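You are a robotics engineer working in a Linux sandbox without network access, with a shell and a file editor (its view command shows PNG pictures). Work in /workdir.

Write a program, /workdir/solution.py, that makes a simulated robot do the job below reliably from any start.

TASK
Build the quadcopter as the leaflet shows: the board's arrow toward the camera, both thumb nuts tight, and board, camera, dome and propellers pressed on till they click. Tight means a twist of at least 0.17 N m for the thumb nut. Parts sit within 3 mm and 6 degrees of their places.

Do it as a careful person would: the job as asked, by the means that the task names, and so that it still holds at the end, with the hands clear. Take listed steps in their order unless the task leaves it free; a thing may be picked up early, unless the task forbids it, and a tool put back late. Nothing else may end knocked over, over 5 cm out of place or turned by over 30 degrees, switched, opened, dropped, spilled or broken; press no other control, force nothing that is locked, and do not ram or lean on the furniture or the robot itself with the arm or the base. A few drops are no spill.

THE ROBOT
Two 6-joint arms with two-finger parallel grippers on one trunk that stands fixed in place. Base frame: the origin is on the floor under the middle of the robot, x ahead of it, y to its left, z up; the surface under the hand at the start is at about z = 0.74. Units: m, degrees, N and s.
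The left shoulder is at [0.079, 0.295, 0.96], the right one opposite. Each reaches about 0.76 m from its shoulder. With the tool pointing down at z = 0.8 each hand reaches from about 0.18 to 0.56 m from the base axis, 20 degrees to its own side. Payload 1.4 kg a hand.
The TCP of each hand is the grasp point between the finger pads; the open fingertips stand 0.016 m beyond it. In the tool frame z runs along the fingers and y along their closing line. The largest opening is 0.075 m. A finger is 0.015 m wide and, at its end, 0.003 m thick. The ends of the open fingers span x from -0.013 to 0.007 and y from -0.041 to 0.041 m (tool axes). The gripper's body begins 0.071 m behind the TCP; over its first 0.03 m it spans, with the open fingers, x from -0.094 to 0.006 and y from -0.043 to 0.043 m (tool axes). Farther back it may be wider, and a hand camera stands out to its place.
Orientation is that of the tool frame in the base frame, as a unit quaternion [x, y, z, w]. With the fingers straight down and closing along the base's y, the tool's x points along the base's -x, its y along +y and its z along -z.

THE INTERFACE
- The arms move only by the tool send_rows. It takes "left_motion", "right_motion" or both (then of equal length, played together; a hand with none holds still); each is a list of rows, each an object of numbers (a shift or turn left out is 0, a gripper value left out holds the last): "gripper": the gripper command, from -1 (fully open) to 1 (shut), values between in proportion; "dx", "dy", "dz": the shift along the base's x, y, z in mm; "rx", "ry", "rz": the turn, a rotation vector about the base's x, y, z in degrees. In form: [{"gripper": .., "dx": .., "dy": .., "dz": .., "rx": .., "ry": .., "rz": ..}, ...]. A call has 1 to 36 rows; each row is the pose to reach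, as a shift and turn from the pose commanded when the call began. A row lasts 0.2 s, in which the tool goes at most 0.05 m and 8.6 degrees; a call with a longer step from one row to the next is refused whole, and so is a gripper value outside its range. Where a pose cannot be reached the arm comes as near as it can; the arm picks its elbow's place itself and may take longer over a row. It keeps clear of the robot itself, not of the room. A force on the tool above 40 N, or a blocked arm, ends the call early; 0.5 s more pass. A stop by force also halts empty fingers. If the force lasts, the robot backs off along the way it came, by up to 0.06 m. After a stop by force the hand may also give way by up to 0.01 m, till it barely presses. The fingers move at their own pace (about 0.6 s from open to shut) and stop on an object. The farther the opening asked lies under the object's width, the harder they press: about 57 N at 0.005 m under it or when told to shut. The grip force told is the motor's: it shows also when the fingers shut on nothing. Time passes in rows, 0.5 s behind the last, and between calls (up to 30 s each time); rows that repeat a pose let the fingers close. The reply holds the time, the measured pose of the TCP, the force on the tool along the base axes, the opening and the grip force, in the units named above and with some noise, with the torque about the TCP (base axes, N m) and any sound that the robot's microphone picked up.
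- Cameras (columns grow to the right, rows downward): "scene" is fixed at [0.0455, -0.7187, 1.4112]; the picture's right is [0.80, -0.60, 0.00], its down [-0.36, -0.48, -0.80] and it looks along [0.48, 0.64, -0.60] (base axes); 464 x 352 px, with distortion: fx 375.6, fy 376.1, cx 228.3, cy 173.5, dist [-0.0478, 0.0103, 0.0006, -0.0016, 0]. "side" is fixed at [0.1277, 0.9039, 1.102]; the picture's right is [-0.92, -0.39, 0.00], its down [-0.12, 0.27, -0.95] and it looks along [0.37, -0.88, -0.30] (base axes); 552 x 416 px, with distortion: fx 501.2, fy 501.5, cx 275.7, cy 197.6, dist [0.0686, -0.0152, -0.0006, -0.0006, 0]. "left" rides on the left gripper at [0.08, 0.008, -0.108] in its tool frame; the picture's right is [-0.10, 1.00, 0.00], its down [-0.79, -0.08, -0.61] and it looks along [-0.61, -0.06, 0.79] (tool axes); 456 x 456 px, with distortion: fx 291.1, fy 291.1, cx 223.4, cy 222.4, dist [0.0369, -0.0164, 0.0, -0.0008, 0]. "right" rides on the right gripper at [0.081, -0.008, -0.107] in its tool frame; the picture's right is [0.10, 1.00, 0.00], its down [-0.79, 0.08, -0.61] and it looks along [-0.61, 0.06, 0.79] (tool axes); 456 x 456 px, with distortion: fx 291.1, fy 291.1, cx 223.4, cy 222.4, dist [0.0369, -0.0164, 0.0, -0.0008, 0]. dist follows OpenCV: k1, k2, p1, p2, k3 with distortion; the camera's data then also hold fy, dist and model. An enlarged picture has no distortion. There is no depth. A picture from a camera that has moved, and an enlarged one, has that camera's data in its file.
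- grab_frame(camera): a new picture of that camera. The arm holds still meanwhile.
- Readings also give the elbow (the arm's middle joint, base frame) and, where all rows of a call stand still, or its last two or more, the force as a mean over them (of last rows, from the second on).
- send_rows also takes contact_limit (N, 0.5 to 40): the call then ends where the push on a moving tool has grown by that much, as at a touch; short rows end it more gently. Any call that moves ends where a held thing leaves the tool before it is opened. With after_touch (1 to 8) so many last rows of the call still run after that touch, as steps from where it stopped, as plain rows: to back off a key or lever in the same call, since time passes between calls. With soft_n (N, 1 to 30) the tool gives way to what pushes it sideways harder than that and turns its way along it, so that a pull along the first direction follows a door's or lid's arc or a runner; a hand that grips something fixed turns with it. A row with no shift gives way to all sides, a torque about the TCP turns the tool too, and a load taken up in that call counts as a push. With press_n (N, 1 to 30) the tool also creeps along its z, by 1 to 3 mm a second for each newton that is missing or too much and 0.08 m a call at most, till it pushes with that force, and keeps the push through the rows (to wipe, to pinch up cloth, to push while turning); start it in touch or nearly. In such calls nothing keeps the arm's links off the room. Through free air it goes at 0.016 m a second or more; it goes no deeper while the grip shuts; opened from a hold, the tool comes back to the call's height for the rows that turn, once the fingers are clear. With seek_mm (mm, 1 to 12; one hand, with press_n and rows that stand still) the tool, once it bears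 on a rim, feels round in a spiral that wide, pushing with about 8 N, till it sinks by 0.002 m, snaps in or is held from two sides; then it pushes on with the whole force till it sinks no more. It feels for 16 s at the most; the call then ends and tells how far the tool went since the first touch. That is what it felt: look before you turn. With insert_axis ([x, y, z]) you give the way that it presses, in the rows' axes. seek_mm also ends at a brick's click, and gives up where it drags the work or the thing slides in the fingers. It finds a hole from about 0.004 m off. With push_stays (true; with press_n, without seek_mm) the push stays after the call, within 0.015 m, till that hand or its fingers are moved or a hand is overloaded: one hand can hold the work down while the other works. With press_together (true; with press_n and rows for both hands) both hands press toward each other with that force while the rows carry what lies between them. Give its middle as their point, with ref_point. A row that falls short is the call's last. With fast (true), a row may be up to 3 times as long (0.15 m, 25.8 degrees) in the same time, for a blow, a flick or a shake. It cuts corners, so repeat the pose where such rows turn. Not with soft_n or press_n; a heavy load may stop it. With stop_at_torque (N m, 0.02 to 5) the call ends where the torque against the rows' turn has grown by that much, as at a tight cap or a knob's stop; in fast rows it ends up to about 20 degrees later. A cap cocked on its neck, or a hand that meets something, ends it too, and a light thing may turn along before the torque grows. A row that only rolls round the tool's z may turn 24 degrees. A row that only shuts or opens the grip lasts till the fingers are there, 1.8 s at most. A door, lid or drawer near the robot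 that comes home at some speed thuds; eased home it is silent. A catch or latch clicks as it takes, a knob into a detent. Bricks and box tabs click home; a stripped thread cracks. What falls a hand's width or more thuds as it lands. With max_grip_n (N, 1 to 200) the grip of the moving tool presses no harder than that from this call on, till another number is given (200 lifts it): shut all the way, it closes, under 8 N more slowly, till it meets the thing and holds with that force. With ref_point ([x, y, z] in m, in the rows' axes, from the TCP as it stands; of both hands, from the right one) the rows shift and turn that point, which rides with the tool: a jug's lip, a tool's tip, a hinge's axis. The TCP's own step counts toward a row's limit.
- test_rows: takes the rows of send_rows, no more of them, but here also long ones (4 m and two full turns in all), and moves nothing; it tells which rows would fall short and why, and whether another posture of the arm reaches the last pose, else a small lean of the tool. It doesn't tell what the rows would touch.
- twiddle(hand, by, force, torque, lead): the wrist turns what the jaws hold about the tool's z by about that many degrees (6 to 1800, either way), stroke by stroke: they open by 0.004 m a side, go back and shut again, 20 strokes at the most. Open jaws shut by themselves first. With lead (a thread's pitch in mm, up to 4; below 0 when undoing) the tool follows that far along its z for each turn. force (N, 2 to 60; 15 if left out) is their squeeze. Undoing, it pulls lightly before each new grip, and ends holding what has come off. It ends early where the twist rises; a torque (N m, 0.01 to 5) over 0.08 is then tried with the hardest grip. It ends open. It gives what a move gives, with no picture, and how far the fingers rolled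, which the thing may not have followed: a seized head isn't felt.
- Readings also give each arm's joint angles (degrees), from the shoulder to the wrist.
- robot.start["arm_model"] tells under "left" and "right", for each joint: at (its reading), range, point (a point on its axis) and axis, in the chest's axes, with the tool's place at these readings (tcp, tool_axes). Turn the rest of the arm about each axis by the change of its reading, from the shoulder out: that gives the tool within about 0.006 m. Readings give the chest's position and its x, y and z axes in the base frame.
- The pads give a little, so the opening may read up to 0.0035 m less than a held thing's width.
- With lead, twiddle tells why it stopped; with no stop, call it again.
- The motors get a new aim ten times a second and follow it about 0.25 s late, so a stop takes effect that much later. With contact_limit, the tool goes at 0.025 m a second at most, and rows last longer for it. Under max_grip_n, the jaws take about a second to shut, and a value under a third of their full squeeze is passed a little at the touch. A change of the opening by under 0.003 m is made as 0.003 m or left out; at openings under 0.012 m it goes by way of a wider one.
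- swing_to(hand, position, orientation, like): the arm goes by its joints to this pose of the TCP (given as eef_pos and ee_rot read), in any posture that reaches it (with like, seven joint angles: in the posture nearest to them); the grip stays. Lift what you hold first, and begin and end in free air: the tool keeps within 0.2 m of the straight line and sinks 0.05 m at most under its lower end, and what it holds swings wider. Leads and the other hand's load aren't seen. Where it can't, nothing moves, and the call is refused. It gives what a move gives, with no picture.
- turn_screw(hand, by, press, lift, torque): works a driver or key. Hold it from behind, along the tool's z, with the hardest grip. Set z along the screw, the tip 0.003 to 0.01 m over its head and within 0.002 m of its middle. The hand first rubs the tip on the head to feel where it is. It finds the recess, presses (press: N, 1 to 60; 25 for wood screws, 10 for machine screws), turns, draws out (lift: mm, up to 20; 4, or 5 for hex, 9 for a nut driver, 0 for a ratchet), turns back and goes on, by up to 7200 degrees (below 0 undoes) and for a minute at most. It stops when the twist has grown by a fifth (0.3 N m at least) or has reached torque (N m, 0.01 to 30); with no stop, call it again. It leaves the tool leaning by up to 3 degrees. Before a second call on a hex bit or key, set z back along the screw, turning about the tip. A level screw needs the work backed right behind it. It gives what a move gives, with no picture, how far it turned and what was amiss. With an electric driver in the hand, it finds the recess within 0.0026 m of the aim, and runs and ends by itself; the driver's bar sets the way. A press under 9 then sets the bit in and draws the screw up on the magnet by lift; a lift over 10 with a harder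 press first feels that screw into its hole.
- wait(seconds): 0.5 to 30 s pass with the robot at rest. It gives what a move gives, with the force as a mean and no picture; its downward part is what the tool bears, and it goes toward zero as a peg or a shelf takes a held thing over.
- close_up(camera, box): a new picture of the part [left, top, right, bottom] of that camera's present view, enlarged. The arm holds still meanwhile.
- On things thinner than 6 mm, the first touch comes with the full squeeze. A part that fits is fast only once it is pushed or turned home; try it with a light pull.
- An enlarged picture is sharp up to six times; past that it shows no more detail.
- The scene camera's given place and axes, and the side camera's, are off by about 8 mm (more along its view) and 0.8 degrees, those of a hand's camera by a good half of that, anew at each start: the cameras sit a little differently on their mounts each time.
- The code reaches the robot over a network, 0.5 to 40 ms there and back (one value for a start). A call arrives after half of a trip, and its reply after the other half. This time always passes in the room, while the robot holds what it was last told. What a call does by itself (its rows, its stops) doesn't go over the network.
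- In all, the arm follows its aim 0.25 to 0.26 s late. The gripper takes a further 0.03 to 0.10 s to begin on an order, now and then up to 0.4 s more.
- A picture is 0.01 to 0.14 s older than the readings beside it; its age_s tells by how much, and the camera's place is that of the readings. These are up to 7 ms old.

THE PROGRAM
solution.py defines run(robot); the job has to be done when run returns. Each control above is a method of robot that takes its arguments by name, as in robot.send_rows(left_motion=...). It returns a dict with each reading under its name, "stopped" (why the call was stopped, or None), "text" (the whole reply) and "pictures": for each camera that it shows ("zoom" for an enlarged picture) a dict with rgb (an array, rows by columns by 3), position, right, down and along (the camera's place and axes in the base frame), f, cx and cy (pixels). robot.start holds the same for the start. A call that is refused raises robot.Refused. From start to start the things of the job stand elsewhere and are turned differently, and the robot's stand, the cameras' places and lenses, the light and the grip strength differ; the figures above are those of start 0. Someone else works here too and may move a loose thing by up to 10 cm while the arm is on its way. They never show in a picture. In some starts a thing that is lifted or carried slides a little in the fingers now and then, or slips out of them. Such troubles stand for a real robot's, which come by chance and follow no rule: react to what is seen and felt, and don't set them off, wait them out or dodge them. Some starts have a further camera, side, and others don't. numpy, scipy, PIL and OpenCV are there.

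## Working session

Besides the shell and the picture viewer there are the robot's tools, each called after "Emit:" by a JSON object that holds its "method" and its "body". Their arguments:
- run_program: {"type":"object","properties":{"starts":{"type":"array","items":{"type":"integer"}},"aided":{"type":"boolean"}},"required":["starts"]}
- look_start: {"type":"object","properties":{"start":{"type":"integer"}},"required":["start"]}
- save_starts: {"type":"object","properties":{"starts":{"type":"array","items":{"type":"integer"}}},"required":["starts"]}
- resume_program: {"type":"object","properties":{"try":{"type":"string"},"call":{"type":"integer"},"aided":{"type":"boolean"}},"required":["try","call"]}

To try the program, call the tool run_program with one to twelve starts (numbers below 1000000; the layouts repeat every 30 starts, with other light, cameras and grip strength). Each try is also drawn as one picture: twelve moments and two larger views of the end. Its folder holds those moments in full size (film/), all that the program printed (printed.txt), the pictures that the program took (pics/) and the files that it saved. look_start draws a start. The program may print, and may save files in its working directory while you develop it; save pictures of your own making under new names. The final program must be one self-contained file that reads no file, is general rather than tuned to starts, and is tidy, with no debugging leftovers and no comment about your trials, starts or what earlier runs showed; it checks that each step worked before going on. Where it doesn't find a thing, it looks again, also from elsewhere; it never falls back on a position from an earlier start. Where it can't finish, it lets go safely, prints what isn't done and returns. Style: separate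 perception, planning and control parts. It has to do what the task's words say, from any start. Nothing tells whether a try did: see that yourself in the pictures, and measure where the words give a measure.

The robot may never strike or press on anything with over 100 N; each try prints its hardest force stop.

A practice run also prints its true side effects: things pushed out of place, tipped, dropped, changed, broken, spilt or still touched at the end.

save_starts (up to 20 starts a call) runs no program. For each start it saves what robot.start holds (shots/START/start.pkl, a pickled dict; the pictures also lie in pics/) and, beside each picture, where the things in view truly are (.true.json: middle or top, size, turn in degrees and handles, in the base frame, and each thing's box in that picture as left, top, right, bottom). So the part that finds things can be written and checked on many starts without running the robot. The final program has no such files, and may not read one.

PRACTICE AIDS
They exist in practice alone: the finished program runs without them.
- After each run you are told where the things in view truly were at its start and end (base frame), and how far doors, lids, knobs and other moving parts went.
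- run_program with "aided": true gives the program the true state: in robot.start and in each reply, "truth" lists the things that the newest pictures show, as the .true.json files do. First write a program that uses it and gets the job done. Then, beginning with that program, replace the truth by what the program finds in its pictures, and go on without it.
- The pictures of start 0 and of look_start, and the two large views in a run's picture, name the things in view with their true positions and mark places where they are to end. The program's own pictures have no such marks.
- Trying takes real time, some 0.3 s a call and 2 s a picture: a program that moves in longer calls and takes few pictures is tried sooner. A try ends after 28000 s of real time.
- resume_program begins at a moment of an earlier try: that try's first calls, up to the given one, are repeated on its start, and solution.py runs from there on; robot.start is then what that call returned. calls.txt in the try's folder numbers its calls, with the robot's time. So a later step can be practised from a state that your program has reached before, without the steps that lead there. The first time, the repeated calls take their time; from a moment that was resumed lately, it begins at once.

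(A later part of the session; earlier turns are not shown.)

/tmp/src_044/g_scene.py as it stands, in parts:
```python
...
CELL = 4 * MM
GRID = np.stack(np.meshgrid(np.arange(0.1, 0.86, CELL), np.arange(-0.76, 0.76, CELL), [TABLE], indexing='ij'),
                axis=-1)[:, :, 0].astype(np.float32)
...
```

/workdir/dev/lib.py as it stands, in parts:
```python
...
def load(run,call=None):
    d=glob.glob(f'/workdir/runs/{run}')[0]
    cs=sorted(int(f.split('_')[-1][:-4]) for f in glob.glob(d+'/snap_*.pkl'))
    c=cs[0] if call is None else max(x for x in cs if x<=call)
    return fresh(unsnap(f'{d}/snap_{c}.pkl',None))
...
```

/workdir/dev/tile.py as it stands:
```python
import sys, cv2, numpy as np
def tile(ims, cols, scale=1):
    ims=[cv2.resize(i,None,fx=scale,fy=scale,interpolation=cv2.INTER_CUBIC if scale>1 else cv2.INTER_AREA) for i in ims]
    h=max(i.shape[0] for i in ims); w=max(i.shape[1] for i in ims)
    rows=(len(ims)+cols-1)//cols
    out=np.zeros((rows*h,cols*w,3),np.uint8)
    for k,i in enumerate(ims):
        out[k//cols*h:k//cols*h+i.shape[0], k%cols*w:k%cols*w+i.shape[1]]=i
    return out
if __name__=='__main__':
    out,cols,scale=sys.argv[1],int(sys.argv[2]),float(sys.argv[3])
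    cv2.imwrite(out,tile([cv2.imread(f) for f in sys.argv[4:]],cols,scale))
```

```bash
cd /workdir && cat src/i_hand.py; cat dev/lg.sh; cat dev/lib.py | head -70
```

```text
# ======================================================================================
# Control: moving one hand
# ======================================================================================

def camera_pose(picture):
    u, _, vt = np.linalg.svd(np.array([picture['right'], picture['down'], picture['along']], float).T)
    return pose(u @ vt, picture['position'])


class Hand:
    """Moves one tool through true poses, allowing for the arm's errors and for its joints' friction."""

    def __init__(self, robot, name):
        self.robot, self.name, self.side = robot, name, 1 if name == 'left' else -1
        self.linkage = Linkage(robot.start['arm_model'][name], np.array(robot.start['chest position']))
        self.gauge = Gauge(self.linkage)
        self.friction, self.bias = np.array([0.15, 0.34, 0.15, 0.15, 0.2, 0.22]), np.zeros(6)
        self.held, self.taken, self.width = None, None, None
        self.clicked = self.pressing = self.refused = self.settling = False
        self._note(robot.start)
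        self.command, self.in_step = self.read, False
        self.told_mount = inv(self.read) @ camera_pose(robot.start['pictures'][name])
        self.mount, self.white, self.view, self.zoom = self.told_mount, None, None, None

    def _note(self, reply):
        self.reply, self.opening = reply, reply[self.name + '_width']
        self.clicked |= any(sound in str(reply.get('heard')) for sound in ('snap', 'click'))
        self.read = pose(Rotation.from_quat(reply[self.name + '_ee_rot']).as_matrix(), reply[self.name + '_eef_pos'])
        return reply

    @property
    def angles(self):
        return self.linkage.solve(self.read)

    @property
    def T(self):
        return self.gauge.truly(self.angles)[0]

    @property
    def gripping(self):
        return self.reply[self.name + '_grasp_force'] > 5

    @property
    def holding(self):
        """Whether the fingers still stand as they did on the part that they took."""
        return self.gripping and self.opening > max(self.width - 0.007, 0.004)

    def picture(self, box=None):
        """A picture of this hand's camera, enlarged if a box is given; it also tells the pose as read."""
        if self.settling:
            time.sleep(0.25)
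            self.settling = False
        if box is None:
            picture = self.robot.grab_frame(camera=self.name)['pictures'][self.name]
        else:
            picture = self.robot.close_up(camera=self.name, box=box)['pictures']['zoom']
        self.read = camera_pose(picture) @ inv(self.told_mount)
        return picture

    def _rows(self, commands, step):
        """Splits a path of commanded poses into steps that are short enough."""
        before = self.command
        for T in commands:
            shift, swing = T[:3, 3] - before[:3, 3], turn_of(T[:3, :3] @ before[:3, :3].T)
            n = max(1, math.ceil(length(shift) / step), math.ceil(length(swing) / (8.3 * DEG)))
            yield from (pose(turn(swing * k / n) @ before[:3, :3], before[:3, 3] + shift * k / n)
                        for k in range(1, n + 1))
            before = T

    def _send(self, commands, opening=None, **options):
        rows = []
        for T in commands:
            values = np.r_[(T[:3, 3] - self.command[:3, 3]) / MM, turn_of(T[:3, :3] @ self.command[:3, :3].T) / DEG]
            rows.append(dict(zip(('dx', 'dy', 'dz', 'rx', 'ry', 'rz'), values.round(3).tolist())))
            if opening is not None:
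                rows[-1]['gripper'] = float(np.clip(1 - 2 * opening / WIDE, -1, 1))
        reply = self._note(self.robot.send_rows(**{self.name + '_motion': rows}, **options))
        self.command, self.settling = commands[-1], True
        log('rows', self.name, len(rows), options, reply)
        if reply['stopped'] or 'press_n' in options:
            self.command, self.in_step = self.read, False
        elif 'out of reach' in reply['text']:
            self.command, self.in_step = self.linkage.frames(self.angles + self.bias)[0], False
        return reply

    def get_in_step(self):
        """Makes the commanded pose a known one again, if the arm can take it; for free air only."""
        if not self.in_step:
            T = self.read
            with contextlib.suppress(self.robot.Refused):
                self._note(self.robot.swing_to(hand=self.name, position=T[:3, 3].tolist(),
                                               orientation=Rotation.from_matrix(T[:3, :3]).as_quat().tolist(),
                                               like=self.reply[self.name + '_joint angles']))
                self.command, self.in_step = T, True

    def follow(self, poses, step=0.045, opening=None, free=True, **options):
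        """Goes through true poses, by at most step a row; false if the move was stopped."""
        before, lead, commands = self.angles, np.zeros(6), []
        for T in poses:
            q = self.gauge.joints(T)
            lead = np.clip(lead + (q - before) / 0.15, -1, 1)
            commands.append(self.linkage.frames(q + self.bias + lead * self.friction)[0])
            before = q
        rows = list(self._rows(commands, step))
        while rows:
            turned = [length(turn_of(T[:3, :3] @ self.command[:3, :3].T)) > 160 * DEG for T in rows[:36]]
            n = turned.index(True) if any(turned) else len(turned)
            stopped = self._send(rows[:n], opening, **options)['stopped']
            if stopped:
                # A finger that still touched a part which was let go stops the call as it comes clear.
                return self.held is None and 'left the tool' in stopped and self.line(poses[-1], free=False)
            rows = rows[n:]
        log('Q', self.name, free, self.in_step, self.held is not None, before, self.angles, lead, self.bias, self.friction)
        if free and self.in_step and before[2] > 60:
            miss = np.clip(before - self.angles, -0.4, 0.4)
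            self.bias = np.clip(self.bias + 0.15 * miss, -1.5, 1.5)
            self.friction = np.clip(self.friction + 0.1 * miss * lead, 0.03, 1.0)
        return True

    def line(self, goal, step=0.03, **options):
        """Goes to a pose along a straight line."""
        start = self.T
        shift, swing = goal[:3, 3] - start[:3, 3], turn_of(goal[:3, :3] @ start[:3, :3].T)
        n = max(1, math.ceil(length(shift) / step))
        return self.follow([pose(turn(swing * k / n) @ start[:3, :3], start[:3, 3] + shift * k / n)
                            for k in range(1, n + 1)], **options)

    def sweep(self, goal):
        """Poses on the way to a goal, as the joints would go there."""
        start, end = self.angles, self.gauge.joints(goal)
        poses = [self.gauge.truly(start + (end - start) * s)[0] for s in np.linspace(0, 1, 5)]
        n = 4 * max(max(length(b[:3, 3] - a[:3, 3]) / 0.043, length(turn_of(b[:3, :3] @ a[:3, :3].T)) / (7.6 * DEG))
                    for a, b in zip(poses, poses[1:]))
        return [self.gauge.truly(start + (end - start) * s)[0] for s in np.linspace(0, 1, math.ceil(n) + 2)[1:]]

    def set_opening(self, opening):
        return self._send([self.command], opening)

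    def press(self, force):
        """Pushes straight down with a force, which stays until the hand is moved."""
        self._send([self.command] * 12, press_n=force, insert_axis=[0, 0, -1], push_stays=True)
        self.pressing = force > 1

    def ease(self):
        if self.pressing:
            self.press(1)

    def shove(self, force):
        """Pushes down harder than press can, by aiming deep and stopping at a force."""
        self.pressing = self.line(raised(self.T, -0.08), free=False, contact_limit=force)
        self.ease()

    @property
    def torque(self):
        """The torque that resists a clockwise turn about the vertical."""
        return self.reply[self.name + '_torque'][2]
#!/bin/bash
# lg.sh RUN [extra egrep -v pattern]
grep -vE " follow | try | Q |${2:-zzzz}" /workdir/runs/$1*/log.txt | sed -E 's/(left|right) joints allow[^]]*\]//; s/stopped=None//; s/  +/ /g' | cut -c1-${W:-190}
import sys,os,json,pickle,time,glob
sys.path.insert(0,'/workdir/dev')
for f in sorted(glob.glob('/workdir/src/*.py')): exec(compile(open(f).read(),f,'exec'))
from tile import tile
np.set_printoptions(linewidth=220,suppress=True,precision=2)
U=np.array([MM]*3+[DEG]*3)
def overlay(view,items,scale=2,flip=True):
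    im=np.clip(view.rgb*np.array([190,185,170]),0,255).astype(np.uint8)[:,:,::-1]
    im=cv2.resize(im,None,fx=scale,fy=scale,interpolation=cv2.INTER_CUBIC)
    for k,(m,T) in enumerate(items):
        o=Outline(view,m,T,[x for j,x in enumerate(items) if j!=k],spacing=5/scale)
        for q,s in zip(view.pixels(apply(T,o.points)),o.signed):
            x,y=((q+.5)*scale-.5).round().astype(int); im[y:y+1+(scale>1.4),x:x+1+(scale>1.4)]=(0,255,0) if s else (255,0,255)
    return im[::-1,::-1].copy() if flip else im
exec(open('/workdir/dev/hooks.py').read())
DEV.f=sys.stdout; DEV.show=False
def topview(b,extra=()):
    sc=b.scene; s=900; im=np.full((int(.76*s),int(1.4*s),3),60,np.uint8)
    px=lambda p:np.c_[(.7-p[...,1])*s,(.86-p[...,0])*s].round().astype(np.int32)
    if b.planner is not None:
        for q in px(GRID[b.planner.unknown.heights<TABLE]): cv2.rectangle(im,tuple(q-2),tuple(q+2),(170,170,170),-1)
    items=[(p.model,p.T) for p in sc.parts if p.state!='unseen']+list(extra); hs=[]
    for m,T in items:
        for h,f in zip(m.hulls(apply(T,m.corners)),m.features): hs.append((h[:,2].max(),px(h),np.clip(np.linalg.solve(TO_FEATURE,f)[::-1]*235,0,255)))
    for z,q,c in sorted(hs,key=lambda x:x[0]): cv2.fillConvexPoly(im,cv2.convexHull(q),tuple(map(float,c)))
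    return im
exec(open('/workdir/dev/xl.py').read())
def load(run,call=None):
    d=glob.glob(f'/workdir/runs/{run}')[0]
    cs=sorted(int(f.split('_')[-1][:-4]) for f in glob.glob(d+'/snap_*.pkl'))
    c=cs[0] if call is None else max(x for x in cs if x<=call)
    return fresh(unsnap(f'{d}/snap_{c}.pkl',None))
def picmap(run):
    """call number -> picture dict"""
    d=glob.glob(f'/workdir/runs/{run}')[0]
    cs=[int(l.split()[0]) for l in open(d+'/calls.txt') if l.split()[-1] in('grab_frame','close_up')]
    fs=sorted((f for f in glob.glob(d+'/pics/*.json') if not os.path.basename(f).startswith('000') and 'true' not in f),key=lambda f:int(os.path.basename(f).split('_')[0]))
    if len(cs)!=len(fs): print('count differs',len(cs),len(fs))
    return dict(zip(cs,fs))
def pic(f): return dict(json.load(open(f)),rgb=cv2.imread(f[:-4]+'png')[:,:,::-1].copy())
```

```bash
cd /workdir && W=170 dev/lg.sh 044_start137 "zzzz" | awk '$1>=275 && $1<=350' | head -90; grep -E " follow " runs/044_start137/log.txt | awk '$1>=330 && $1<=346' | cut -c1-170
```

```text
275 267s rows left 1 {} F [-1.8, 1.5, 0.1] M [0.03, 0.02, -0.02] w 0.04
276 268s rows left 2 {} F [0.1, 0.0, -0.2] M [0.0, -0.03, 0.03] w 0.04
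278 268s misfit red arm 0.81 498.20 [-0.09 -0.1 0.18 -0.01 0.28 -0.16]
278 268s SNAP 278
278 268s MOVE white arm left 1.17 tilt 0.00 [46.24 25.31] [44.33 4.07] 45.30 seat
279 269s rows left 1 {} F [-1.2, 2.5, -2.4] M [-0.09, -0.07, -0.02] w 0.04
280 272s rows left 9 {} F [-7.7, 1.4, -0.4] M [0.01, -0.04, 0.05] w 0.04
283 273s rows left 2 {} F [-7.5, 1.4, 0.6] M [-0.02, -0.04, -0.06] w 0.04
285 275s rows left 3 {} F [1.6, -0.3, 0.6] M [0.0, 0.06, -0.02] w 0.04
285 275s take error [ 0.82 -0.32 -1.78 0.05 -0.06 0.15]
286 276s rows left 1 {} F [-2.1, 0.7, 0.0] M [0.01, 0.01, 0.03] w 0.03
286 276s gripped white arm 26.70 27.90
287 277s rows left 3 {} stopped=stopped in row 3 (left hand): the held thing left the tool; the commanded pose is now the measured one stopped in row 3 (left hand)=the he
287 277s SETBACK the left hand was stopped
289 280s rows left 8 {} F [2.9, -0.3, 1.1] M [-0.01, -0.02, -0.04] w 0.07
291 280s confirm white arm 0.83 421.80 (0.96 1.00) 0.87
291 280s SNAP 291
291 280s MOVE white arm left 1.18 tilt 0.00 [48.4 25.16] [44.32 4.06] 45.29 seat
292 284s rows left 9 {} F [-10.6, -1.1, -0.1] M [-0.02, -0.06, -0.07] w 0.04
295 285s rows left 1 {} F [6.7, 0.1, 1.0] M [0.02, 0.07, -0.06] w 0.04
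297 286s rows left 3 {} F [2.1, 0.5, 1.2] M [-0.02, 0.03, 0.01] w 0.04
297 286s take error [ 0.1 -0.2 -2.42 0.21 -0.23 -0.12]
298 287s rows left 1 {} F [-0.2, 0.1, 1.5] M [0.0, 0.03, -0.02] w 0.04
298 287s take error [-0.48 -0.75 -0.41 0.31 -0.18 0.04]
299 288s rows left 1 {} F [-3.2, 0.7, 0.3] M [0.01, -0.05, 0.01] w 0.03
299 288s gripped white arm 26.50 27.90
300 289s rows left 3 {} F [-6.2, -0.2, -3.3] M [0.01, -0.06, -0.01] w 0.03
301 289s held white arm 0.76 397.40 [ 0.07 -0.16 0.02 -0.13 -0.03 -0.58] free 0.76 [ 0.08 -0.18 0.05 -0.17 -0.06 -0.58]
302 292s rows left 7 {} F [-10.1, 4.6, -2.1] M [-0.02, -0.05, -0.02] w 0.03
304 292s held white arm 0.78 417.80 [ 0.21 0.03 -0.06 0.14 -0.17 -0.35] free 0.78 [ 0.32 0.12 -0.11 0.26 -0.28 -0.28]
305 292s held white arm 0.77 417.80 [ 0.21 0. -0.05 0.11 -0.18 -0.36] free 0.77 [ 0.26 -0.01 -0.11 0.1 -0.21 -0.35]
306 294s rows left 3 {} F [-6.5, 3.5, 0.6] M [0.05, 0.03, -0.02] w 0.03
308 294s held white arm 0.83 411.60 [ 0.21 -0.08 0.05 -0.02 -0.27 -0.36] free 0.83 [ 0.26 -0.06 0.1 -0.01 -0.39 -0.34]
309 295s rows left 2 {} F [0.4, -1.2, 0.4] M [0.01, 0.01, 0.01] w 0.03
310 295s held white arm 0.82 413.40 [ 0.19 -0.13 0. -0.08 -0.2 -0.41] free 0.82 [ 0.21 -0.14 0.02 -0.08 -0.25 -0.42]
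310 295s HOVER white arm [-1.46 -0.41 13.84 0.22 -0.07 -0.07] [0. 0.]
311 297s rows left 3 {} F [2.4, 0.2, 2.5] M [0.01, 0.13, 0.02] w 0.03
311 297s TAP 4.23 [-1.57 -0.65 9.98 -0.03 0.48 -0.01]
312 297s held white arm 0.83 415.20 [ 0.15 -0.12 0.02 -0.05 -0.14 -0.41] free 0.82 [ 0.2 -0.11 0.07 -0.05 -0.24 -0.4 ]
312 297s SEEN white arm [-1.95 -0.32 10.42 0.05 0.49 0.03]
313 298s rows left 1 {} F [1.2, 0.2, -4.4] M [-0.1, -0.02, -0.03] w 0.03
314 298s rows left 1 {} F [1.2, -0.7, -0.3] M [-0.04, 0.02, 0.0] w 0.03
315 298s held white arm 0.82 413.80 [ 0.2 -0.05 0.01 0.01 -0.2 -0.37] free 0.83 [ 0.24 -0.07 0.04 -0.01 -0.28 -0.38]
315 298s HOVER white arm [-0.18 -0.48 13.22 -0.25 -0.11 0.17] [0.67 0.95]
316 300s rows left 3 {} F [-2.4, 0.4, 0.1] M [0.0, 0.01, 0.05] w 0.03
316 300s TAP 3.01 [ 1.71 0.71 1.8 -0.01 0.03 0.31]
317 301s rows left 2 {} F [9.0, -4.1, 1.2] M [0.13, 0.0, 0.09] w 0.03
317 301s TAP -2.50 [ 0.27 -0.34 0.8 -0.22 0.11 -0.05]
318 301s held white arm 0.83 415.60 [ 0.15 -0.09 -0. -0.03 -0.11 -0.42] free 0.83 [ 0.18 -0.08 0.04 -0.02 -0.18 -0.41]
318 301s SEEN white arm [ 0.21 -0.07 0.59 -0.21 0.08 -0.03]
319 302s rows left 1 {} F [1.7, -1.3, 0.9] M [0.01, 0.02, -0.04] w 0.04
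320 304s rows left 2 {} F [8.8, -3.5, -1.6] M [0.01, 0.03, 0.05] w 0.04
322 304s misfit white arm 0.85 416.20 [ 0.26 0.04 0.39 0.06 -0.15 -0.03]
322 304s SNAP 322
322 304s MOVE white arm right 1.38 tilt 0.00 [ 45.56 -24.1 ] [ 44.43 -12.59] -44.70 seat
323 305s rows left 1 {} F [3.3, -1.7, -1.3] M [-0.05, -0.05, -0.02] w 0.04
324 308s rows left 13 {} F [5.4, 4.1, 2.0] M [-0.03, 0.03, 0.02] w 0.07
325 311s rows right 14 {} F [-3.6, -2.5, -0.5] M [0.04, 0.02, -0.06] w 0.04
328 313s rows right 1 {} F [2.1, 0.7, 1.9] M [0.0, 0.09, -0.05] w 0.04
330 314s rows right 3 {} F [0.5, 0.4, -0.2] M [0.02, 0.04, 0.01] w 0.04
330 314s take error [-0.3 0.14 0.02 -0.22 -0.03 0.03]
331 315s rows right 1 {} F [2.4, 1.5, 0.9] M [0.02, 0.08, -0.05] w 0.03
331 315s gripped white arm 25.80 27.90
332 316s rows right 3 {} F [-8.1, -2.5, -1.9] M [0.01, -0.03, 0.03] w 0.03
333 316s held white arm 0.79 410.40 [-0.23 -0.03 0.3 -0.21 -0.03 -0.07] free 0.79 [-0.22 0.09 0.61 -0.1 -0.27 0. ]
334 321s rows right 20 {} F [-7.7, -2.5, -1.8] M [-0.01, -0.06, 0.07] w 0.03
336 321s held white arm 0.83 421.60 [-0.09 0.23 0.3 0.21 -0.23 0.17] free 0.83 [-0.01 0.38 0.58 0.36 -0.55 0.27]
337 321s held white arm 0.83 422.00 [-0.13 0.18 0.32 0.12 -0.19 0.14] free 0.83 [-0.03 0.33 0.58 0.27 -0.53 0.24]
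339 321s SETBACK the grey hub is not where it was
339 321s MOVE white arm right 0.50 tilt 0.21 [ 44.43 -12.71] [ 44.43 -12.59] -44.71 seat
340 323s rows right 2 {} F [-0.4, 0.7, -0.5] M [-0.02, -0.04, 0.03] w 0.03
342 323s held white arm 0.84 421.00 [-0.11 0.22 0.31 0.18 -0.2 0.16] free 0.84 [-0.03 0.36 0.58 0.32 -0.52 0.26]
343 323s held white arm 0.83 420.60 [-0.12 0.22 0.31 0.17 -0.19 0.15] free 0.83 [-0.04 0.37 0.58 0.32 -0.52 0.26]
345 323s SETBACK the grey hub is not where it was
345 323s MOVE white arm right 0.50 tilt 0.20 [ 44.61 -12.62] [ 44.43 -12.59] -44.71 seat
346 325s rows right 2 {} F [-9.2, -2.4, -1.4] M [-0.01, -0.05, 0.01] w 0.03
348 325s held white arm 0.83 421.20 [-0.11 0.23 0.31 0.19 -0.22 0.17] free 0.83 [ 0.01 0.41 0.59 0.38 -0.58 0.3 ]
349 325s held white arm 0.83 421.20 [-0.11 0.25 0.32 0.22 -0.22 0.18] free 0.83 [ 0. 0.42 0.6 0.4 -0.59 0.3 ]
335 321s follow right black plate 0.89 3.71 0.81 202.80 2.68 [-0.97 -0.77  0.33 -0.46  0.35  0.18]
335 321s follow right white dome 1.00 2.24 0.80 21.20 0.17 [ 0.11  0.08  0.17 -0.04 -0.01  0.85]
335 321s follow right blue prop 0.93 2.48 0.91 54.40 0.66 [ 0.44 -0.45 -0.19  0.   -0.1  -0.  ]
338 321s follow right black plate 0.89 2.41 0.82 202.40 1.43 [-0.12 -0.3   0.32 -0.42  0.34  0.14]
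338 321s follow right white dome 1.00 1.96 0.79 21.60 0.08 [ 0.05  0.    0.12 -0.01 -0.01  0.71]
338 321s follow right blue prop 0.93 1.88 0.90 54.40 0.41 [ 0.21 -0.24 -0.16  0.02 -0.09 -0.03]
341 323s follow right black plate 0.93 2.34 0.82 208.80 2.19 [-0.36 -0.46 -0.08 -0.46  0.24  0.15]
341 323s follow right white dome 1.00 1.91 0.76 22.00 0.06 [-0.06  0.   -0.02 -0.03 -0.01  2.2 ]
341 323s follow right blue prop 0.91 1.88 0.90 55.40 0.68 [ 0.12 -0.   -0.44  0.03 -0.06  0.02]
344 323s follow right black plate 0.93 2.13 0.82 211.00 1.16 [ 0.12 -0.09  0.13 -0.43  0.23  0.11]
344 323s follow right white dome 1.00 1.80 0.76 22.00 0.23 [ 0.06 -0.22  0.08 -0.01  0.    2.08]
344 323s follow right blue prop 0.91 1.70 0.90 55.40 0.34 [ 0.07 -0.18 -0.11  0.01 -0.1  -0.04]
```

```bash
cd /workdir && ls runs/044_start137/o03[34]* && python3 dev/tile.py v/a.png 3 0.6 $(ls runs/044_start137/o033[5-9]*)
```

```text
runs/044_start137/o0333_held.jpg
runs/044_start137/o0335_look.jpg
runs/044_start137/o0336_held.jpg
runs/044_start137/o0337_held.jpg
runs/044_start137/o0338_look.jpg
runs/044_start137/o0339_inspect.jpg
runs/044_start137/o0341_look.jpg
runs/044_start137/o0342_held.jpg
runs/044_start137/o0343_held.jpg
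runs/044_start137/o0344_look.jpg
runs/044_start137/o0345_inspect.jpg
runs/044_start137/o0347_look.jpg
runs/044_start137/o0348_held.jpg
runs/044_start137/o0349_held.jpg
```

View /workdir/v/a.png

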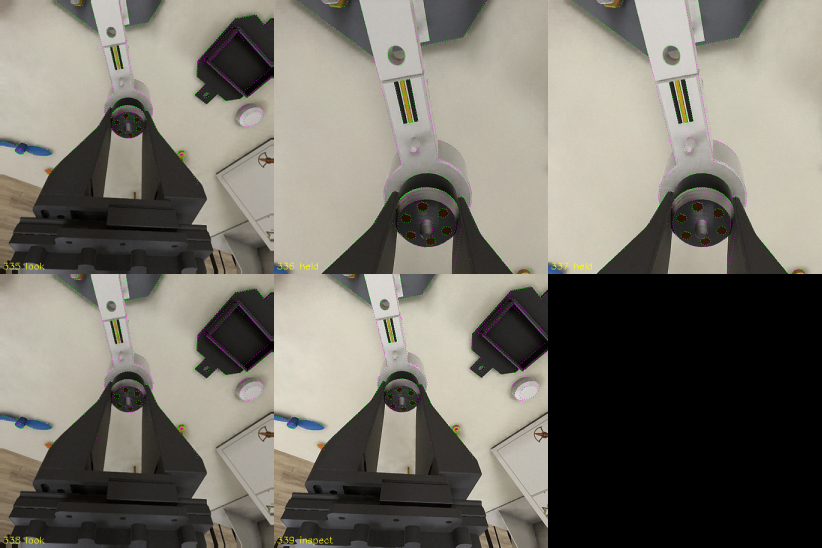

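```bash
cd /workdir && W=170 dev/lg.sh 044_start173 "zzzz" | awk '$1>=290 && $1<=400' | grep -v " held " | head -120; ls runs/044_start173/o03[1-3]*
```

```text
290 289s HOVER white arm [-1.29 -1.33 14.18 -0.25 0.32 -0. ] [0. 0.]
291 291s rows right 3 {} F [-0.7, 0.5, 1.5] M [-0.02, 0.07, -0.01] w 0.03
291 291s TAP 4.09 [ 0.06 -0.39 2.97 -0.23 0.06 0.15]
292 292s rows right 2 {} F [-0.9, -0.2, 0.7] M [0.06, 0.07, 0.03] w 0.03
292 292s TAP -2.50 [-0.34 -0.15 -0.25 -0.2 0.17 0.17]
293 292s SEEN white arm [-0.86 0.36 -0.31 0.07 0.21 0.35]
294 293s rows right 1 {} F [-0.2, 0.2, 0.7] M [-0.02, 0.07, -0.01] w 0.04
295 294s rows right 2 {} F [3.5, 1.1, -1.5] M [-0.02, -0.01, -0.02] w 0.04
297 294s misfit white arm 0.81 536.40 [-0.44 0.2 -0.11 0.2 0.34 0.32]
297 294s SNAP 297
297 294s MOVE red arm left 5.03 tilt 0.00 [52.57 7.85] [27.05 4.05] 134.88 seat
298 295s rows right 1 {} F [2.3, 1.5, -1.9] M [-0.02, -0.04, -0.02] w 0.04
299 298s rows right 12 {} F [4.2, -1.2, 1.7] M [0.05, -0.02, 0.07] w 0.07
300 301s rows left 12 {} F [3.6, -0.3, 1.4] M [0.06, 0.02, -0.09] w 0.03
303 302s rows left 1 {} F [6.3, -1.1, 0.9] M [0.03, 0.08, -0.04] w 0.03
305 304s rows left 4 {} F [0.5, 0.7, 1.2] M [0.02, 0.0, 0.05] w 0.03
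305 304s take error [ 0.46 -0.22 -0.81 0.08 0.22 -0.08]
306 305s rows left 1 {} F [-3.6, 1.2, 1.0] M [0.02, -0.05, 0.0] w 0.02
306 305s gripped red arm 15.40 16.00
307 306s rows left 3 {} F [-2.9, 0.2, -3.2] M [-0.04, -0.07, 0.03] w 0.02
309 311s rows left 18 {} F [4.5, -5.0, -0.3] M [0.01, 0.0, 0.11] w 0.02
313 313s rows left 3 {} F [5.9, -5.0, -2.1] M [0.05, 0.02, -0.04] w 0.02
316 314s rows left 2 {} F [-4.6, 5.8, 0.8] M [-0.05, -0.09, -0.07] w 0.02
317 314s HOVER red arm [ 0.5 0.45 14.67 0.12 -0.12 0.05] [0. 0.]
318 316s rows left 3 {} F [2.0, -2.2, 0.4] M [0.06, 0.03, 0.03] w 0.02
318 316s TAP 4.49 [-0.81 -1.3 4.57 -0.06 0.05 0.19]
319 317s rows left 2 {} F [0.2, -0.3, 2.0] M [0.01, -0.07, 0.0] w 0.02
319 317s TAP -2.50 [-0.89 0.16 -0.33 -0.08 0.05 0.08]
320 317s SEEN red arm [-0.01 0.08 0.36 0.04 0.01 -0.11]
321 318s rows left 1 {} F [0.4, 0.7, 1.7] M [0.01, -0.03, -0.02] w 0.03
322 319s rows left 2 {} F [1.6, -0.8, -1.0] M [-0.01, -0.08, 0.02] w 0.03
323 319s moved? 0.58 [-0.78 -0.17 0.58 0.32 0.36 0.61]
324 319s moved? 0.37 [-0.55 0.05 0.56 0.72 0.6 0.49]
324 319s misfit red arm 0.90 545.80 [-1.78 -2.19 -2.97 -7.23 7.49 0.66]
325 320s rows left 2 {} F [-0.5, 0.6, -1.0] M [-0.01, -0.02, -0.02] w 0.03
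326 322s rows left 4 {} F [2.7, -2.4, 1.3] M [0.01, 0.0, 0.02] w 0.07
328 322s moved? 0.38 [-0.62 1.01 0.19 0.64 0.61 0.87]
328 322s misfit red arm 0.87 522.80 [-1.92 -1.96 -2.92 -7.12 7.59 0.9 ]
329 325s rows left 12 {} F [2.0, -0.8, -1.4] M [0.07, -0.05, 0.01] w 0.07
330 329s rows right 14 {} F [-4.7, -7.9, -2.3] M [0.06, -0.03, 0.06] w 0.07
332 329s moved? 0.44 [-0.46 -0.12 0.14 -0.16 -0.33 0.32]
332 329s misfit red arm 0.85 594.20 [-1.16 -0.21 -2.03 -7.19 7.1 1.35]
332 329s SETBACK the red arm is not home in its seat
332 329s MOVE red arm right 7.94 tilt 0.00 [ 41.07 -26.16] [ 27.08 -12.71] -134.77 seat
333 332s rows right 10 {} F [1.2, 1.5, 1.6] M [0.02, 0.05, -0.06] w 0.04
336 333s rows right 1 {} F [-0.1, -0.4, 0.8] M [-0.08, 0.06, -0.01] w 0.04
338 335s rows right 3 {} F [4.7, 0.3, -1.5] M [0.0, 0.08, 0.09] w 0.04
338 335s take error [-0.91 0. -1.03 0.19 0.01 -0.22]
339 336s rows right 1 {} F [-0.1, 0.4, 0.9] M [-0.04, -0.01, 0.0] w 0.03
339 336s gripped red arm 25.60 27.90
340 337s rows right 3 {} F [-2.1, 0.9, -2.5] M [0.0, -0.1, 0.0] w 0.03
342 342s rows right 22 {} F [3.4, 1.4, 1.4] M [-0.1, 0.07, 0.08] w 0.03
343 343s rows right 1 {} F [-3.4, -3.2, -0.4] M [0.08, 0.02, 0.04] w 0.03
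347 345s rows right 3 {} F [0.3, -1.3, 0.6] M [-0.05, 0.06, -0.02] w 0.03
350 346s rows right 2 {} F [0.8, 0.7, 0.8] M [-0.06, 0.03, 0.03] w 0.03
351 346s HOVER red arm [ 2.28 0.32 13.96 -0.06 -0.45 -0.03] [0. 0.]
352 348s rows right 3 {} F [0.3, 1.4, 0.5] M [-0.07, 0.04, 0.01] w 0.03
352 348s TAP 4.62 [-0.25 0.26 4.59 -0.12 -0.2 -0.14]
353 349s rows right 2 {} F [0.3, -0.2, 5.5] M [0.22, -0.39, -0.15] w 0.03
353 349s TAP -2.50 [-0.86 1.18 0.44 -0.04 -0.06 -0.25]
354 349s SEEN red arm [-0.43 0.49 -0.14 -0.1 -0.05 -0. ]
355 350s rows right 1 {} F [0.1, -0.8, 0.9] M [-0.05, 0.06, 0.02] w 0.04
356 351s rows right 2 {} F [-3.3, -1.4, -1.0] M [-0.01, -0.09, -0.03] w 0.04
358 351s moved? 0.39 [-0.27 0.37 -0.02 0.07 0.38 -0.16]
358 351s misfit red arm 0.86 589.00 [-2.08 0.54 -2.97 7.86 7.53 -1.24]
359 352s rows right 1 {} F [-3.5, -2.8, -0.3] M [-0.01, -0.05, 0.03] w 0.04
360 356s rows right 15 {} F [-2.2, -0.9, -1.6] M [0.01, -0.05, -0.04] w 0.07
362 356s moved? 0.40 [ 0.59 0.51 0.11 0.51 -0.69 -0.19]
362 356s misfit red arm 0.85 524.60 [-1.1 1.9 -1.69 7.69 7.88 -0.65]
363 359s rows right 9 {} F [3.5, -0.4, 0.2] M [-0.04, 0.01, -0.08] w 0.07
364 363s rows left 17 {} F [-2.9, 4.6, -1.2] M [-0.05, -0.05, 0.01] w 0.07
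366 363s moved? 0.40 [ 0.29 0.51 -0.14 -0.23 0.29 -0.22]
366 363s misfit red arm 0.86 558.20 [-1.64 0.79 -2.44 8.1 6.88 -1.58]
366 363s SETBACK the red arm is not home in its seat
366 363s MOVE red arm right 9.24 tilt 0.00 [ 27.25 -12.65] [ 27.08 -12.71] -134.90 seat
367 368s rows left 18 {} F [-1.6, -2.2, -2.5] M [0.02, -0.06, -0.03] w 0.07
368 371s rows right 11 {} F [-3.3, -4.9, 0.5] M [0.02, 0.0, 0.12] w 0.03
371 372s rows right 2 {} F [0.5, 0.3, 0.5] M [-0.07, 0.1, -0.04] w 0.03
373 374s rows right 4 {} F [0.0, 0.2, 0.9] M [-0.03, 0.05, -0.03] w 0.03
373 374s take error [-0.75 0.22 0.01 -0.11 -0.14 0.03]
374 375s rows right 1 {} F [-1.1, -0.9, 0.6] M [0.07, -0.02, -0.01] w 0.02
374 375s gripped red arm 15.40 16.00
375 376s rows right 4 {} F [4.3, 6.6, -1.9] M [-0.08, 0.01, -0.05] w 0.02
377 378s rows right 3 {} F [-3.2, -3.1, -0.8] M [0.0, -0.05, -0.08] w 0.02
381 380s rows right 3 {} F [-0.9, 0.4, 1.6] M [-0.06, 0.04, 0.01] w 0.02
384 381s rows right 2 {} F [-3.6, -2.6, 0.5] M [0.03, -0.03, -0.02] w 0.02
385 381s HOVER red arm [ 0.92 -0.5 13.74 0.03 -0.05 0.12] [0. 0.]
386 383s rows right 3 {} F [-0.8, 1.0, 1.6] M [0.0, 0.03, -0.07] w 0.02
386 383s TAP 4.26 [-0.13 0.1 4.73 0.12 -0.13 0.11]
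387 384s rows right 2 {} F [-0.3, 0.0, 2.4] M [0.08, -0.08, -0.01] w 0.02
387 384s TAP -2.50 [-0.31 -0.84 0.95 0.07 -0.23 0.11]
388 384s SEEN red arm [-0.09 -0.74 0.57 -0. -0.08 0.14]
389 385s rows right 1 {} heard=thud F [-1.5, -1.3, 0.0] M [-0.04, -0.02, 0.02] w 0.03
390 386s rows right 2 {} F [-0.5, -0.7, -2.7] M [0.06, -0.03, 0.04] w 0.03
391 386s moved? 0.55 [ 0.1 -1.39 0.56 0.43 -0.31 -0.6 ]
391 386s moved? 0.09 [ 9.12 -2.58 0.01 0.04 -0.01 11.65]
391 386s LOST red arm
392 386s moved? 0.36 [-0.01 0.01 0.37 1.28 -0.15 -0.46]
392 386s misfit red arm 0.88 564.00 [-1.94 1.85 -2.54 7.01 7.1 -0.49]
393 388s rows right 2 {} F [-1.3, -1.5, -2.7] M [0.04, -0.06, -0.01] w 0.03
394 389s rows right 4 {} F [4.8, 2.8, 1.1] M [0.09, -0.03, 0.07] w 0.07
396 389s moved? 0.38 [ 0.51 0.12 0.11 0.94 -0.68 -0.47]
396 389s misfit red arm 0.83 532.00 [-0.6 1.46 -1.69 6.89 7.23 -0.44]
397 392s rows right 9 {} F [-0.2, 0.9, -2.4] M [-0.01, -0.02, -0.07] w 0.07
398 396s rows left 17 {} F [-2.1, 5.3, -1.6] M [0.06, -0.01, -0.02] w 0.07
400 396s moved? 0.38 [ 0.74 0.6 -0.3 -0.25 0.64 -0.73]
400 396s misfit red arm 0.86 558.20 [-1.41 0.49 -2.28 7.45 6.31 -1.43]
400 396s SETBACK the red arm is not home in its seat
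runs/044_start173/o0310_look.jpg
runs/044_start173/o0311_held.jpg
runs/044_start173/o0312_held.jpg
runs/044_start173/o0314_look.jpg
runs/044_start173/o0315_held.jpg
runs/044_start173/o0317_held.jpg
runs/044_start173/o0320_held.jpg
runs/044_start173/o0323_look.jpg
runs/044_start173/o0324_seat.jpg
runs/044_start173/o0327_look.jpg
runs/044_start173/o0328_seat.jpg
runs/044_start173/o0331_look.jpg
runs/044_start173/o0332_seat.jpg
runs/044_start173/o0334_look.jpg
runs/044_start173/o0335_inspect.jpg
runs/044_start173/o0337_inspect.jpg
```

```bash
cd /workdir && python3 dev/tile.py v/a.png 3 0.8 runs/044_start173/o03{20,23,24,27,31,32}*; grep -E "MOVE|misfit" runs/044_start173/log.txt | awk '$1<335' | cut -c1-150; ls runs/044_start173/ | grep -v "^o0\|snap"; ls runs/044_start173/film
```

```text
59 56s MOVE red arm right 0.75 tilt 0.00 [ 38.03 -19.35] [ 41. -26.] 30.00 aside
77 73s MOVE purple nut left 0.41 tilt 0.00 [39.45  0.71] [47. 16.] 0.00 aside
96 92s MOVE purple nut right 1.75 tilt 0.00 [34.5  -0.39] [ 35. -22.] 0.00 aside
115 111s MOVE white dome left 1.59 tilt 0.00 [45.28  0.91] [43. 20.] 0.00 aside
134 130s MOVE grey hub right 3.49 tilt 40.00 [ 52.86 -12.14] [35.5 -4. ] -90.00 aside
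153 148s MOVE red camera left 6.97 tilt 0.00 [33.69 11.17] [37. 18.] 180.00 aside
172 168s MOVE red camera left 4.44 tilt 0.00 [37.16 18.2 ] [29.64 -4.33] -89.83 seat
208 213s misfit red camera 0.77 165.00 [-0.03  0.13  0.99  0.02 -0.13 -0.3 ]
208 213s MOVE green board left 0.31 tilt 0.00 [40.28 12.41] [35.4 -4.3] -89.85 seat
241 249s misfit green board 0.79 151.40 [ 0.05 -0.18  0.07 -0.43  0.59 -0.22]
241 249s MOVE white arm left 0.73 tilt 0.00 [39.4  25.19] [43.64  3.98] 45.24 seat
270 270s misfit white arm 0.85 559.80 [ 0.14  0.1   0.34  0.04 -0.16  0.02]
270 270s MOVE white arm right 1.96 tilt 16.00 [ 53.06 -45.52] [ 43.76 -12.63] -44.79 seat
297 294s misfit white arm 0.81 536.40 [-0.44  0.2  -0.11  0.2   0.34  0.32]
297 294s MOVE red arm left 5.03 tilt 0.00 [52.57  7.85] [27.05  4.05] 134.88 seat
324 319s misfit red arm 0.90 545.80 [-1.78 -2.19 -2.97 -7.23  7.49  0.66]
328 322s misfit red arm 0.87 522.80 [-1.92 -1.96 -2.92 -7.12  7.59  0.9 ]
332 329s misfit red arm 0.85 594.20 [-1.16 -0.21 -2.03 -7.19  7.1   1.35]
332 329s MOVE red arm right 7.94 tilt 0.00 [ 41.07 -26.16] [ 27.08 -12.71] -134.77 seat
calls.txt
film
film.png
log.txt
pics
printed.txt
solution.py
00_0s.png
01_37s.png
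02_65s.png
03_99s.png
04_128s.png
05_184s.png
06_230s.png
07_317s.png
08_392s.png
09_537s.png
10_631s.png
11_703s.png
```

View /workdir/v/a.png

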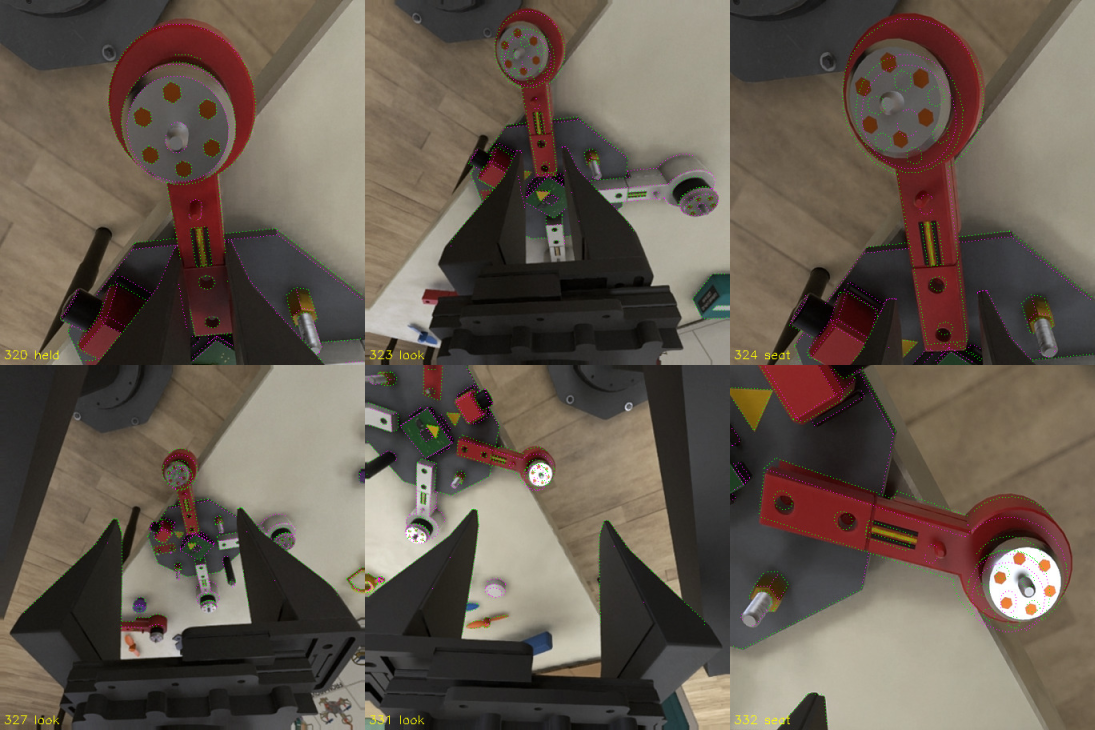

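```bash
cd /workdir && export OMP_NUM_THREADS=1 OPENBLAS_NUM_THREADS=1 && cat > /tmp/edge.py <<'E'
exec(open('/workdir/dev/lib.py').read())
rows=[]
for d in sorted(glob.glob('/workdir/runs/04[124]_*'))+sorted(glob.glob('/workdir/runs/031_*')):
    n=os.path.basename(d)
    try: b=load(n,150)
    except Exception as e: print(n,'ERR',e); continue
    bare=b.scene.bare
    e=[]
    for y in (-.3,-.125,-.045,.045,.125,.3):
        j=int(round((y+.76)/CELL)); col=bare[:,j-2:j+3].any(axis=1)
        e.append(GRID[np.argmax(col),0,0] if col.any() else 0)
    s=int(n.split('start')[1]); site=b.planner.site
    rows.append((s%30,s,np.array(e)*1000,None if site is None else site[:2,3]*1000))
for r in sorted(rows,key=lambda r:r[:2]): print(r[0],r[1],r[2].round(0),None if r[3] is None else r[3].round(0))
E
python3 /tmp/edge.py; grep -n "REACH\|def arm_solids" -A0 src/c_parts.py; sed -n '/def arm_solids/,/^def /p' src/c_parts.py
```

```text
0 90 [248. 248. 248. 244. 244. 240.] [353.  -4.]
0 150 [260. 260. 260. 256. 256. 248.] [364.  -4.]
1 31 [204. 196. 196. 200. 200. 200.] None
1 151 [220. 208. 204. 204. 204. 212.] [398.   3.]
2 122 [260. 260. 260. 256. 256. 248.] [364.  40.]
2 152 [260. 260. 260. 260. 256. 252.] [376.  19.]
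3 33 [236. 240. 240. 244. 244. 244.] [351.   4.]
4 34 [240. 244. 244. 244. 244. 240.] [355.  41.]
4 154 [252. 256. 256. 252. 252. 252.] [366.  40.]
5 35 [196. 196. 172. 200. 200. 200.] None
5 155 [216. 212. 200. 204. 204. 220.] [354.  -3.]
6 126 [248. 260. 252. 252. 252. 252.] [365.   0.]
7 127 [252. 252. 256. 256. 252. 252.] [375. -40.]
7 157 [256. 256. 256. 252. 252. 248.] [400.   0.]
8 38 [  0. 240. 240. 240. 236. 236.] None
8 128 [  0. 252. 252. 252. 252. 252.] [355.  20.]
9 99 [236. 240. 240. 240. 240. 240.] [355. -20.]
9 129 [240. 248. 248. 248. 248. 244.] [355. -20.]
10 40 [196. 196. 196. 196. 196. 196.] [353. -23.]
10 160 [208. 208. 200. 204. 204. 208.] [353. -23.]
11 41 [208. 204. 204. 200. 200. 200.] [355.  20.]
12 42 [240. 240. 244. 244. 244. 244.] None
13 103 [240. 240. 240. 240. 240. 236.] [355.   0.]
14 104 [196. 196. 196. 196. 196. 200.] [354.  -4.]
15 135 [248. 252. 256. 256. 252. 256.] [365.  40.]
16 106 [240. 240. 244. 244. 244. 244.] [355.  40.]
16 136 [252. 252. 256. 256. 252. 252.] [365.  40.]
17 107 [240. 244. 244. 248. 248. 244.] [355. -40.]
17 137 [252. 252. 256. 256. 256. 252.] [361. -43.]
18 108 [248. 244. 244. 240. 240. 236.] [365.   0.]
19 109 [252. 248. 248. 252. 248. 248.] [355. -20.]
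20 140 [244. 248. 248. 252. 252. 252.] [352. -44.]
21 111 [192. 200. 200. 200. 204. 208.] [362.  24.]
21 141 [204. 208. 208. 216. 196. 220.] [375.  20.]
22 112 [240. 240. 240. 244. 244. 240.] [365.   0.]
23 143 [296. 300. 300. 300. 300. 300.] [400. -40.]
23 173 [296. 300. 300. 300. 300. 300.] [355. -40.]
24 144 [216. 204. 200. 200. 200. 204.] [399.  42.]
25 115 [244. 244. 244. 244. 244. 248.] [355.  20.]
26 146 [248. 248. 252. 252. 252. 252.] [355.  20.]
26 176 [248. 252. 252. 252. 252. 252.] [355.  20.]
27 117 [200. 196. 200. 200. 200. 200.] [364.  18.]
28 118 [220. 212. 208. 208. 204. 208.] [355. -40.]
29 119 [248. 248. 252. 252. 248. 248.] [355.   0.]
6:STUD, REACH, MAST_AT, SOCKET_AT = 52.0, 118.0, 58.0, -57.4
--
46:def arm_solids(colour):
def arm_solids(colour):
    return [lathe(0, 0, [(20.35, 0), (20.35, BEAM)], colour, 24), box(-86, -15, -8, 8, DECK, BEAM, colour),
            box(-45.7, -15, -7.7, 7.7, 0, DECK, colour), pin(-28, 0, 1.95, BEAM, 31.8, colour),
            box(-51, -36, -2.8, 2.8, BEAM, 24.4, 'black', 'outline'), patch(rectangle(-51, -36, -0.8, 0.8), 24.4, 'yellow'),
            lathe(0, 0, [(13.9, BEAM), (13.9, 36.8)], 'black', 24),
            lathe(0, 0, [(13.95, 36.8), (13.95, 40.3), (12.1, MOTOR)], 'steel', 24), pin(0, 0, 2.5, MOTOR, 51, 'steel'),
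            *[patch(circle(x, 0, 3, 16), BEAM, 'hole') for x in (-79, -59)],
            *[patch(circle(x, y, 2.26, 6), MOTOR, 'orange') for x, y in circle(0, 0, 8.8, 6)]]


def guard_solids(colour):
```

```bash
cd /workdir && W=150 dev/lg.sh 044_start150 "zzzz" | awk '$1>=735 && $1<=830' | grep -E "MOVE|HOVER|SEEN|SETBACK|moved|held" | awk '!/ held / || NR%5==0' | head -70
```

```text
735 837s MOVE yellow guard left 12.79 tilt 10.00 [58.42 41.04] [27.99 -8.24] -136.33 seat
753 860s held yellow guard 0.78 652.80 [-0.2 0.19 0.56 0.21 0.01 -0.15] free 0.79 [-0.32 0.2 0.77 0.19 0.22 -0.2 ]
755 861s HOVER yellow guard [-1.08 -0.58 28.62 -0.2 0.09 -0.13] [0. 0.]
757 862s SEEN yellow guard [-1.03 -0.67 28.56 -0.24 0.14 -0.18]
760 864s held yellow guard 0.79 649.20 [-0.2 0.19 0.55 0.24 -0.02 -0.09] free 0.79 [-0.32 0.21 0.76 0.2 0.24 -0.15]
760 864s HOVER yellow guard [-0.66 0.49 30.54 -0. 0.05 0.45] [-0.15 -0.71]
762 866s SEEN yellow guard [-1.36 -0.6 26.25 -0.2 0.16 0.41]
765 868s HOVER yellow guard [-0.59 0.22 31.36 -0.32 0.16 0.07] [-0.35 -1.22]
767 870s SEEN yellow guard [-0.99 -0.45 26.37 -0.52 0.28 0.08]
770 872s HOVER yellow guard [-0.97 -0.55 28.47 -0.58 -0.06 0.17] [-0. -0.91]
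773 874s held yellow guard 0.80 651.60 [-0.2 0.19 0.52 0.3 -0. 0.02] free 0.79 [-0.32 0.2 0.73 0.3 0.19 -0.02]
773 874s SEEN yellow guard [-1.56 -2.6 19.54 -1.25 0.25 0.2 ]
776 876s HOVER yellow guard [-1.05 0.3 25.81 -0.07 -0.08 0.13] [-1.01 -2.14]
778 877s SEEN yellow guard [-1.38 0.34 25.68 -0.09 -0.09 0.17]
781 879s HOVER yellow guard [-0.91 1.38 26.43 -0.52 0.2 0.22] [ 0.2 -2.63]
783 881s SEEN yellow guard [-1.05 1.52 23.13 -0.6 0.18 0.29]
786 883s held yellow guard 0.79 656.80 [-0.23 0.19 0.54 0.3 0.07 0.1 ] free 0.79 [-0.33 0.2 0.75 0.24 0.34 0.04]
786 883s HOVER yellow guard [-2.28 -0.91 29.59 -0.54 0.4 0.35] [-0.97 -1.22]
788 884s SEEN yellow guard [-2.2 -0.31 28.74 -0.32 0.33 0.36]
791 886s HOVER yellow guard [ 0.62 0.25 33.38 -0.36 -0.03 0.03] [-1.41 -3.22]
793 887s SEEN yellow guard [ 0.97 0.08 32.57 -0.41 -0.04 -0. ]
796 889s HOVER yellow guard [ 0.65 1.56 35.53 -0.04 -0.06 0.04] [ 0.16 -1.91]
798 891s held yellow guard 0.79 651.60 [-0.27 0.2 0.58 0.3 0.11 0.13] free 0.80 [-0.38 0.21 0.79 0.23 0.36 0.07]
798 891s SEEN yellow guard [ 0.66 1.18 28.82 -0.17 0.02 0.04]
801 893s HOVER yellow guard [ 0.33 0.09 32.19 -0.23 0.03 0.32] [-1.96 -1.66]
803 894s SEEN yellow guard [ 0.24 0. 32.14 -0.26 0.03 0.3 ]
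806 896s HOVER yellow guard [ 0.63 0.63 35.69 -0.24 0.05 0.05] [-0.37 -3.24]
808 897s SEEN yellow guard [ 0.01 -0.76 30.93 -0.6 0.25 0.07]
811 899s held yellow guard 0.80 650.40 [-0.25 0.2 0.56 0.26 0.17 0.21] free 0.80 [-0.37 0.21 0.78 0.21 0.42 0.17]
811 899s HOVER yellow guard [-0.64 -0.23 33.32 -0.46 0.14 0.34] [-0.42 -0.89]
814 902s SEEN yellow guard [-1.3 -1.68 24.6 -0.68 0.26 0.28]
817 904s HOVER yellow guard [-0.75 1.01 29.25 -0.17 0.15 0.17] [-2.04 -3.01]
819 905s SEEN yellow guard [-1.14 1.09 29.28 -0.19 0.18 0.22]
822 907s HOVER yellow guard [ 1.3 2.65 33.11 0.13 -0.11 0.2 ] [ 0.52 -2.66]
824 908s held yellow guard 0.80 656.00 [-0.27 0.2 0.57 0.29 0.17 0.31] free 0.79 [-0.37 0.22 0.77 0.19 0.45 0.22]
824 908s SEEN yellow guard [ 1.26 2.65 33.03 0.16 -0.13 0.26]
825 910s SETBACK the yellow guard does not go in
826 910s MOVE yellow guard left 0.69 tilt 9.73 [27.71 -7.89] [37. 24.] 0.00 aside
```

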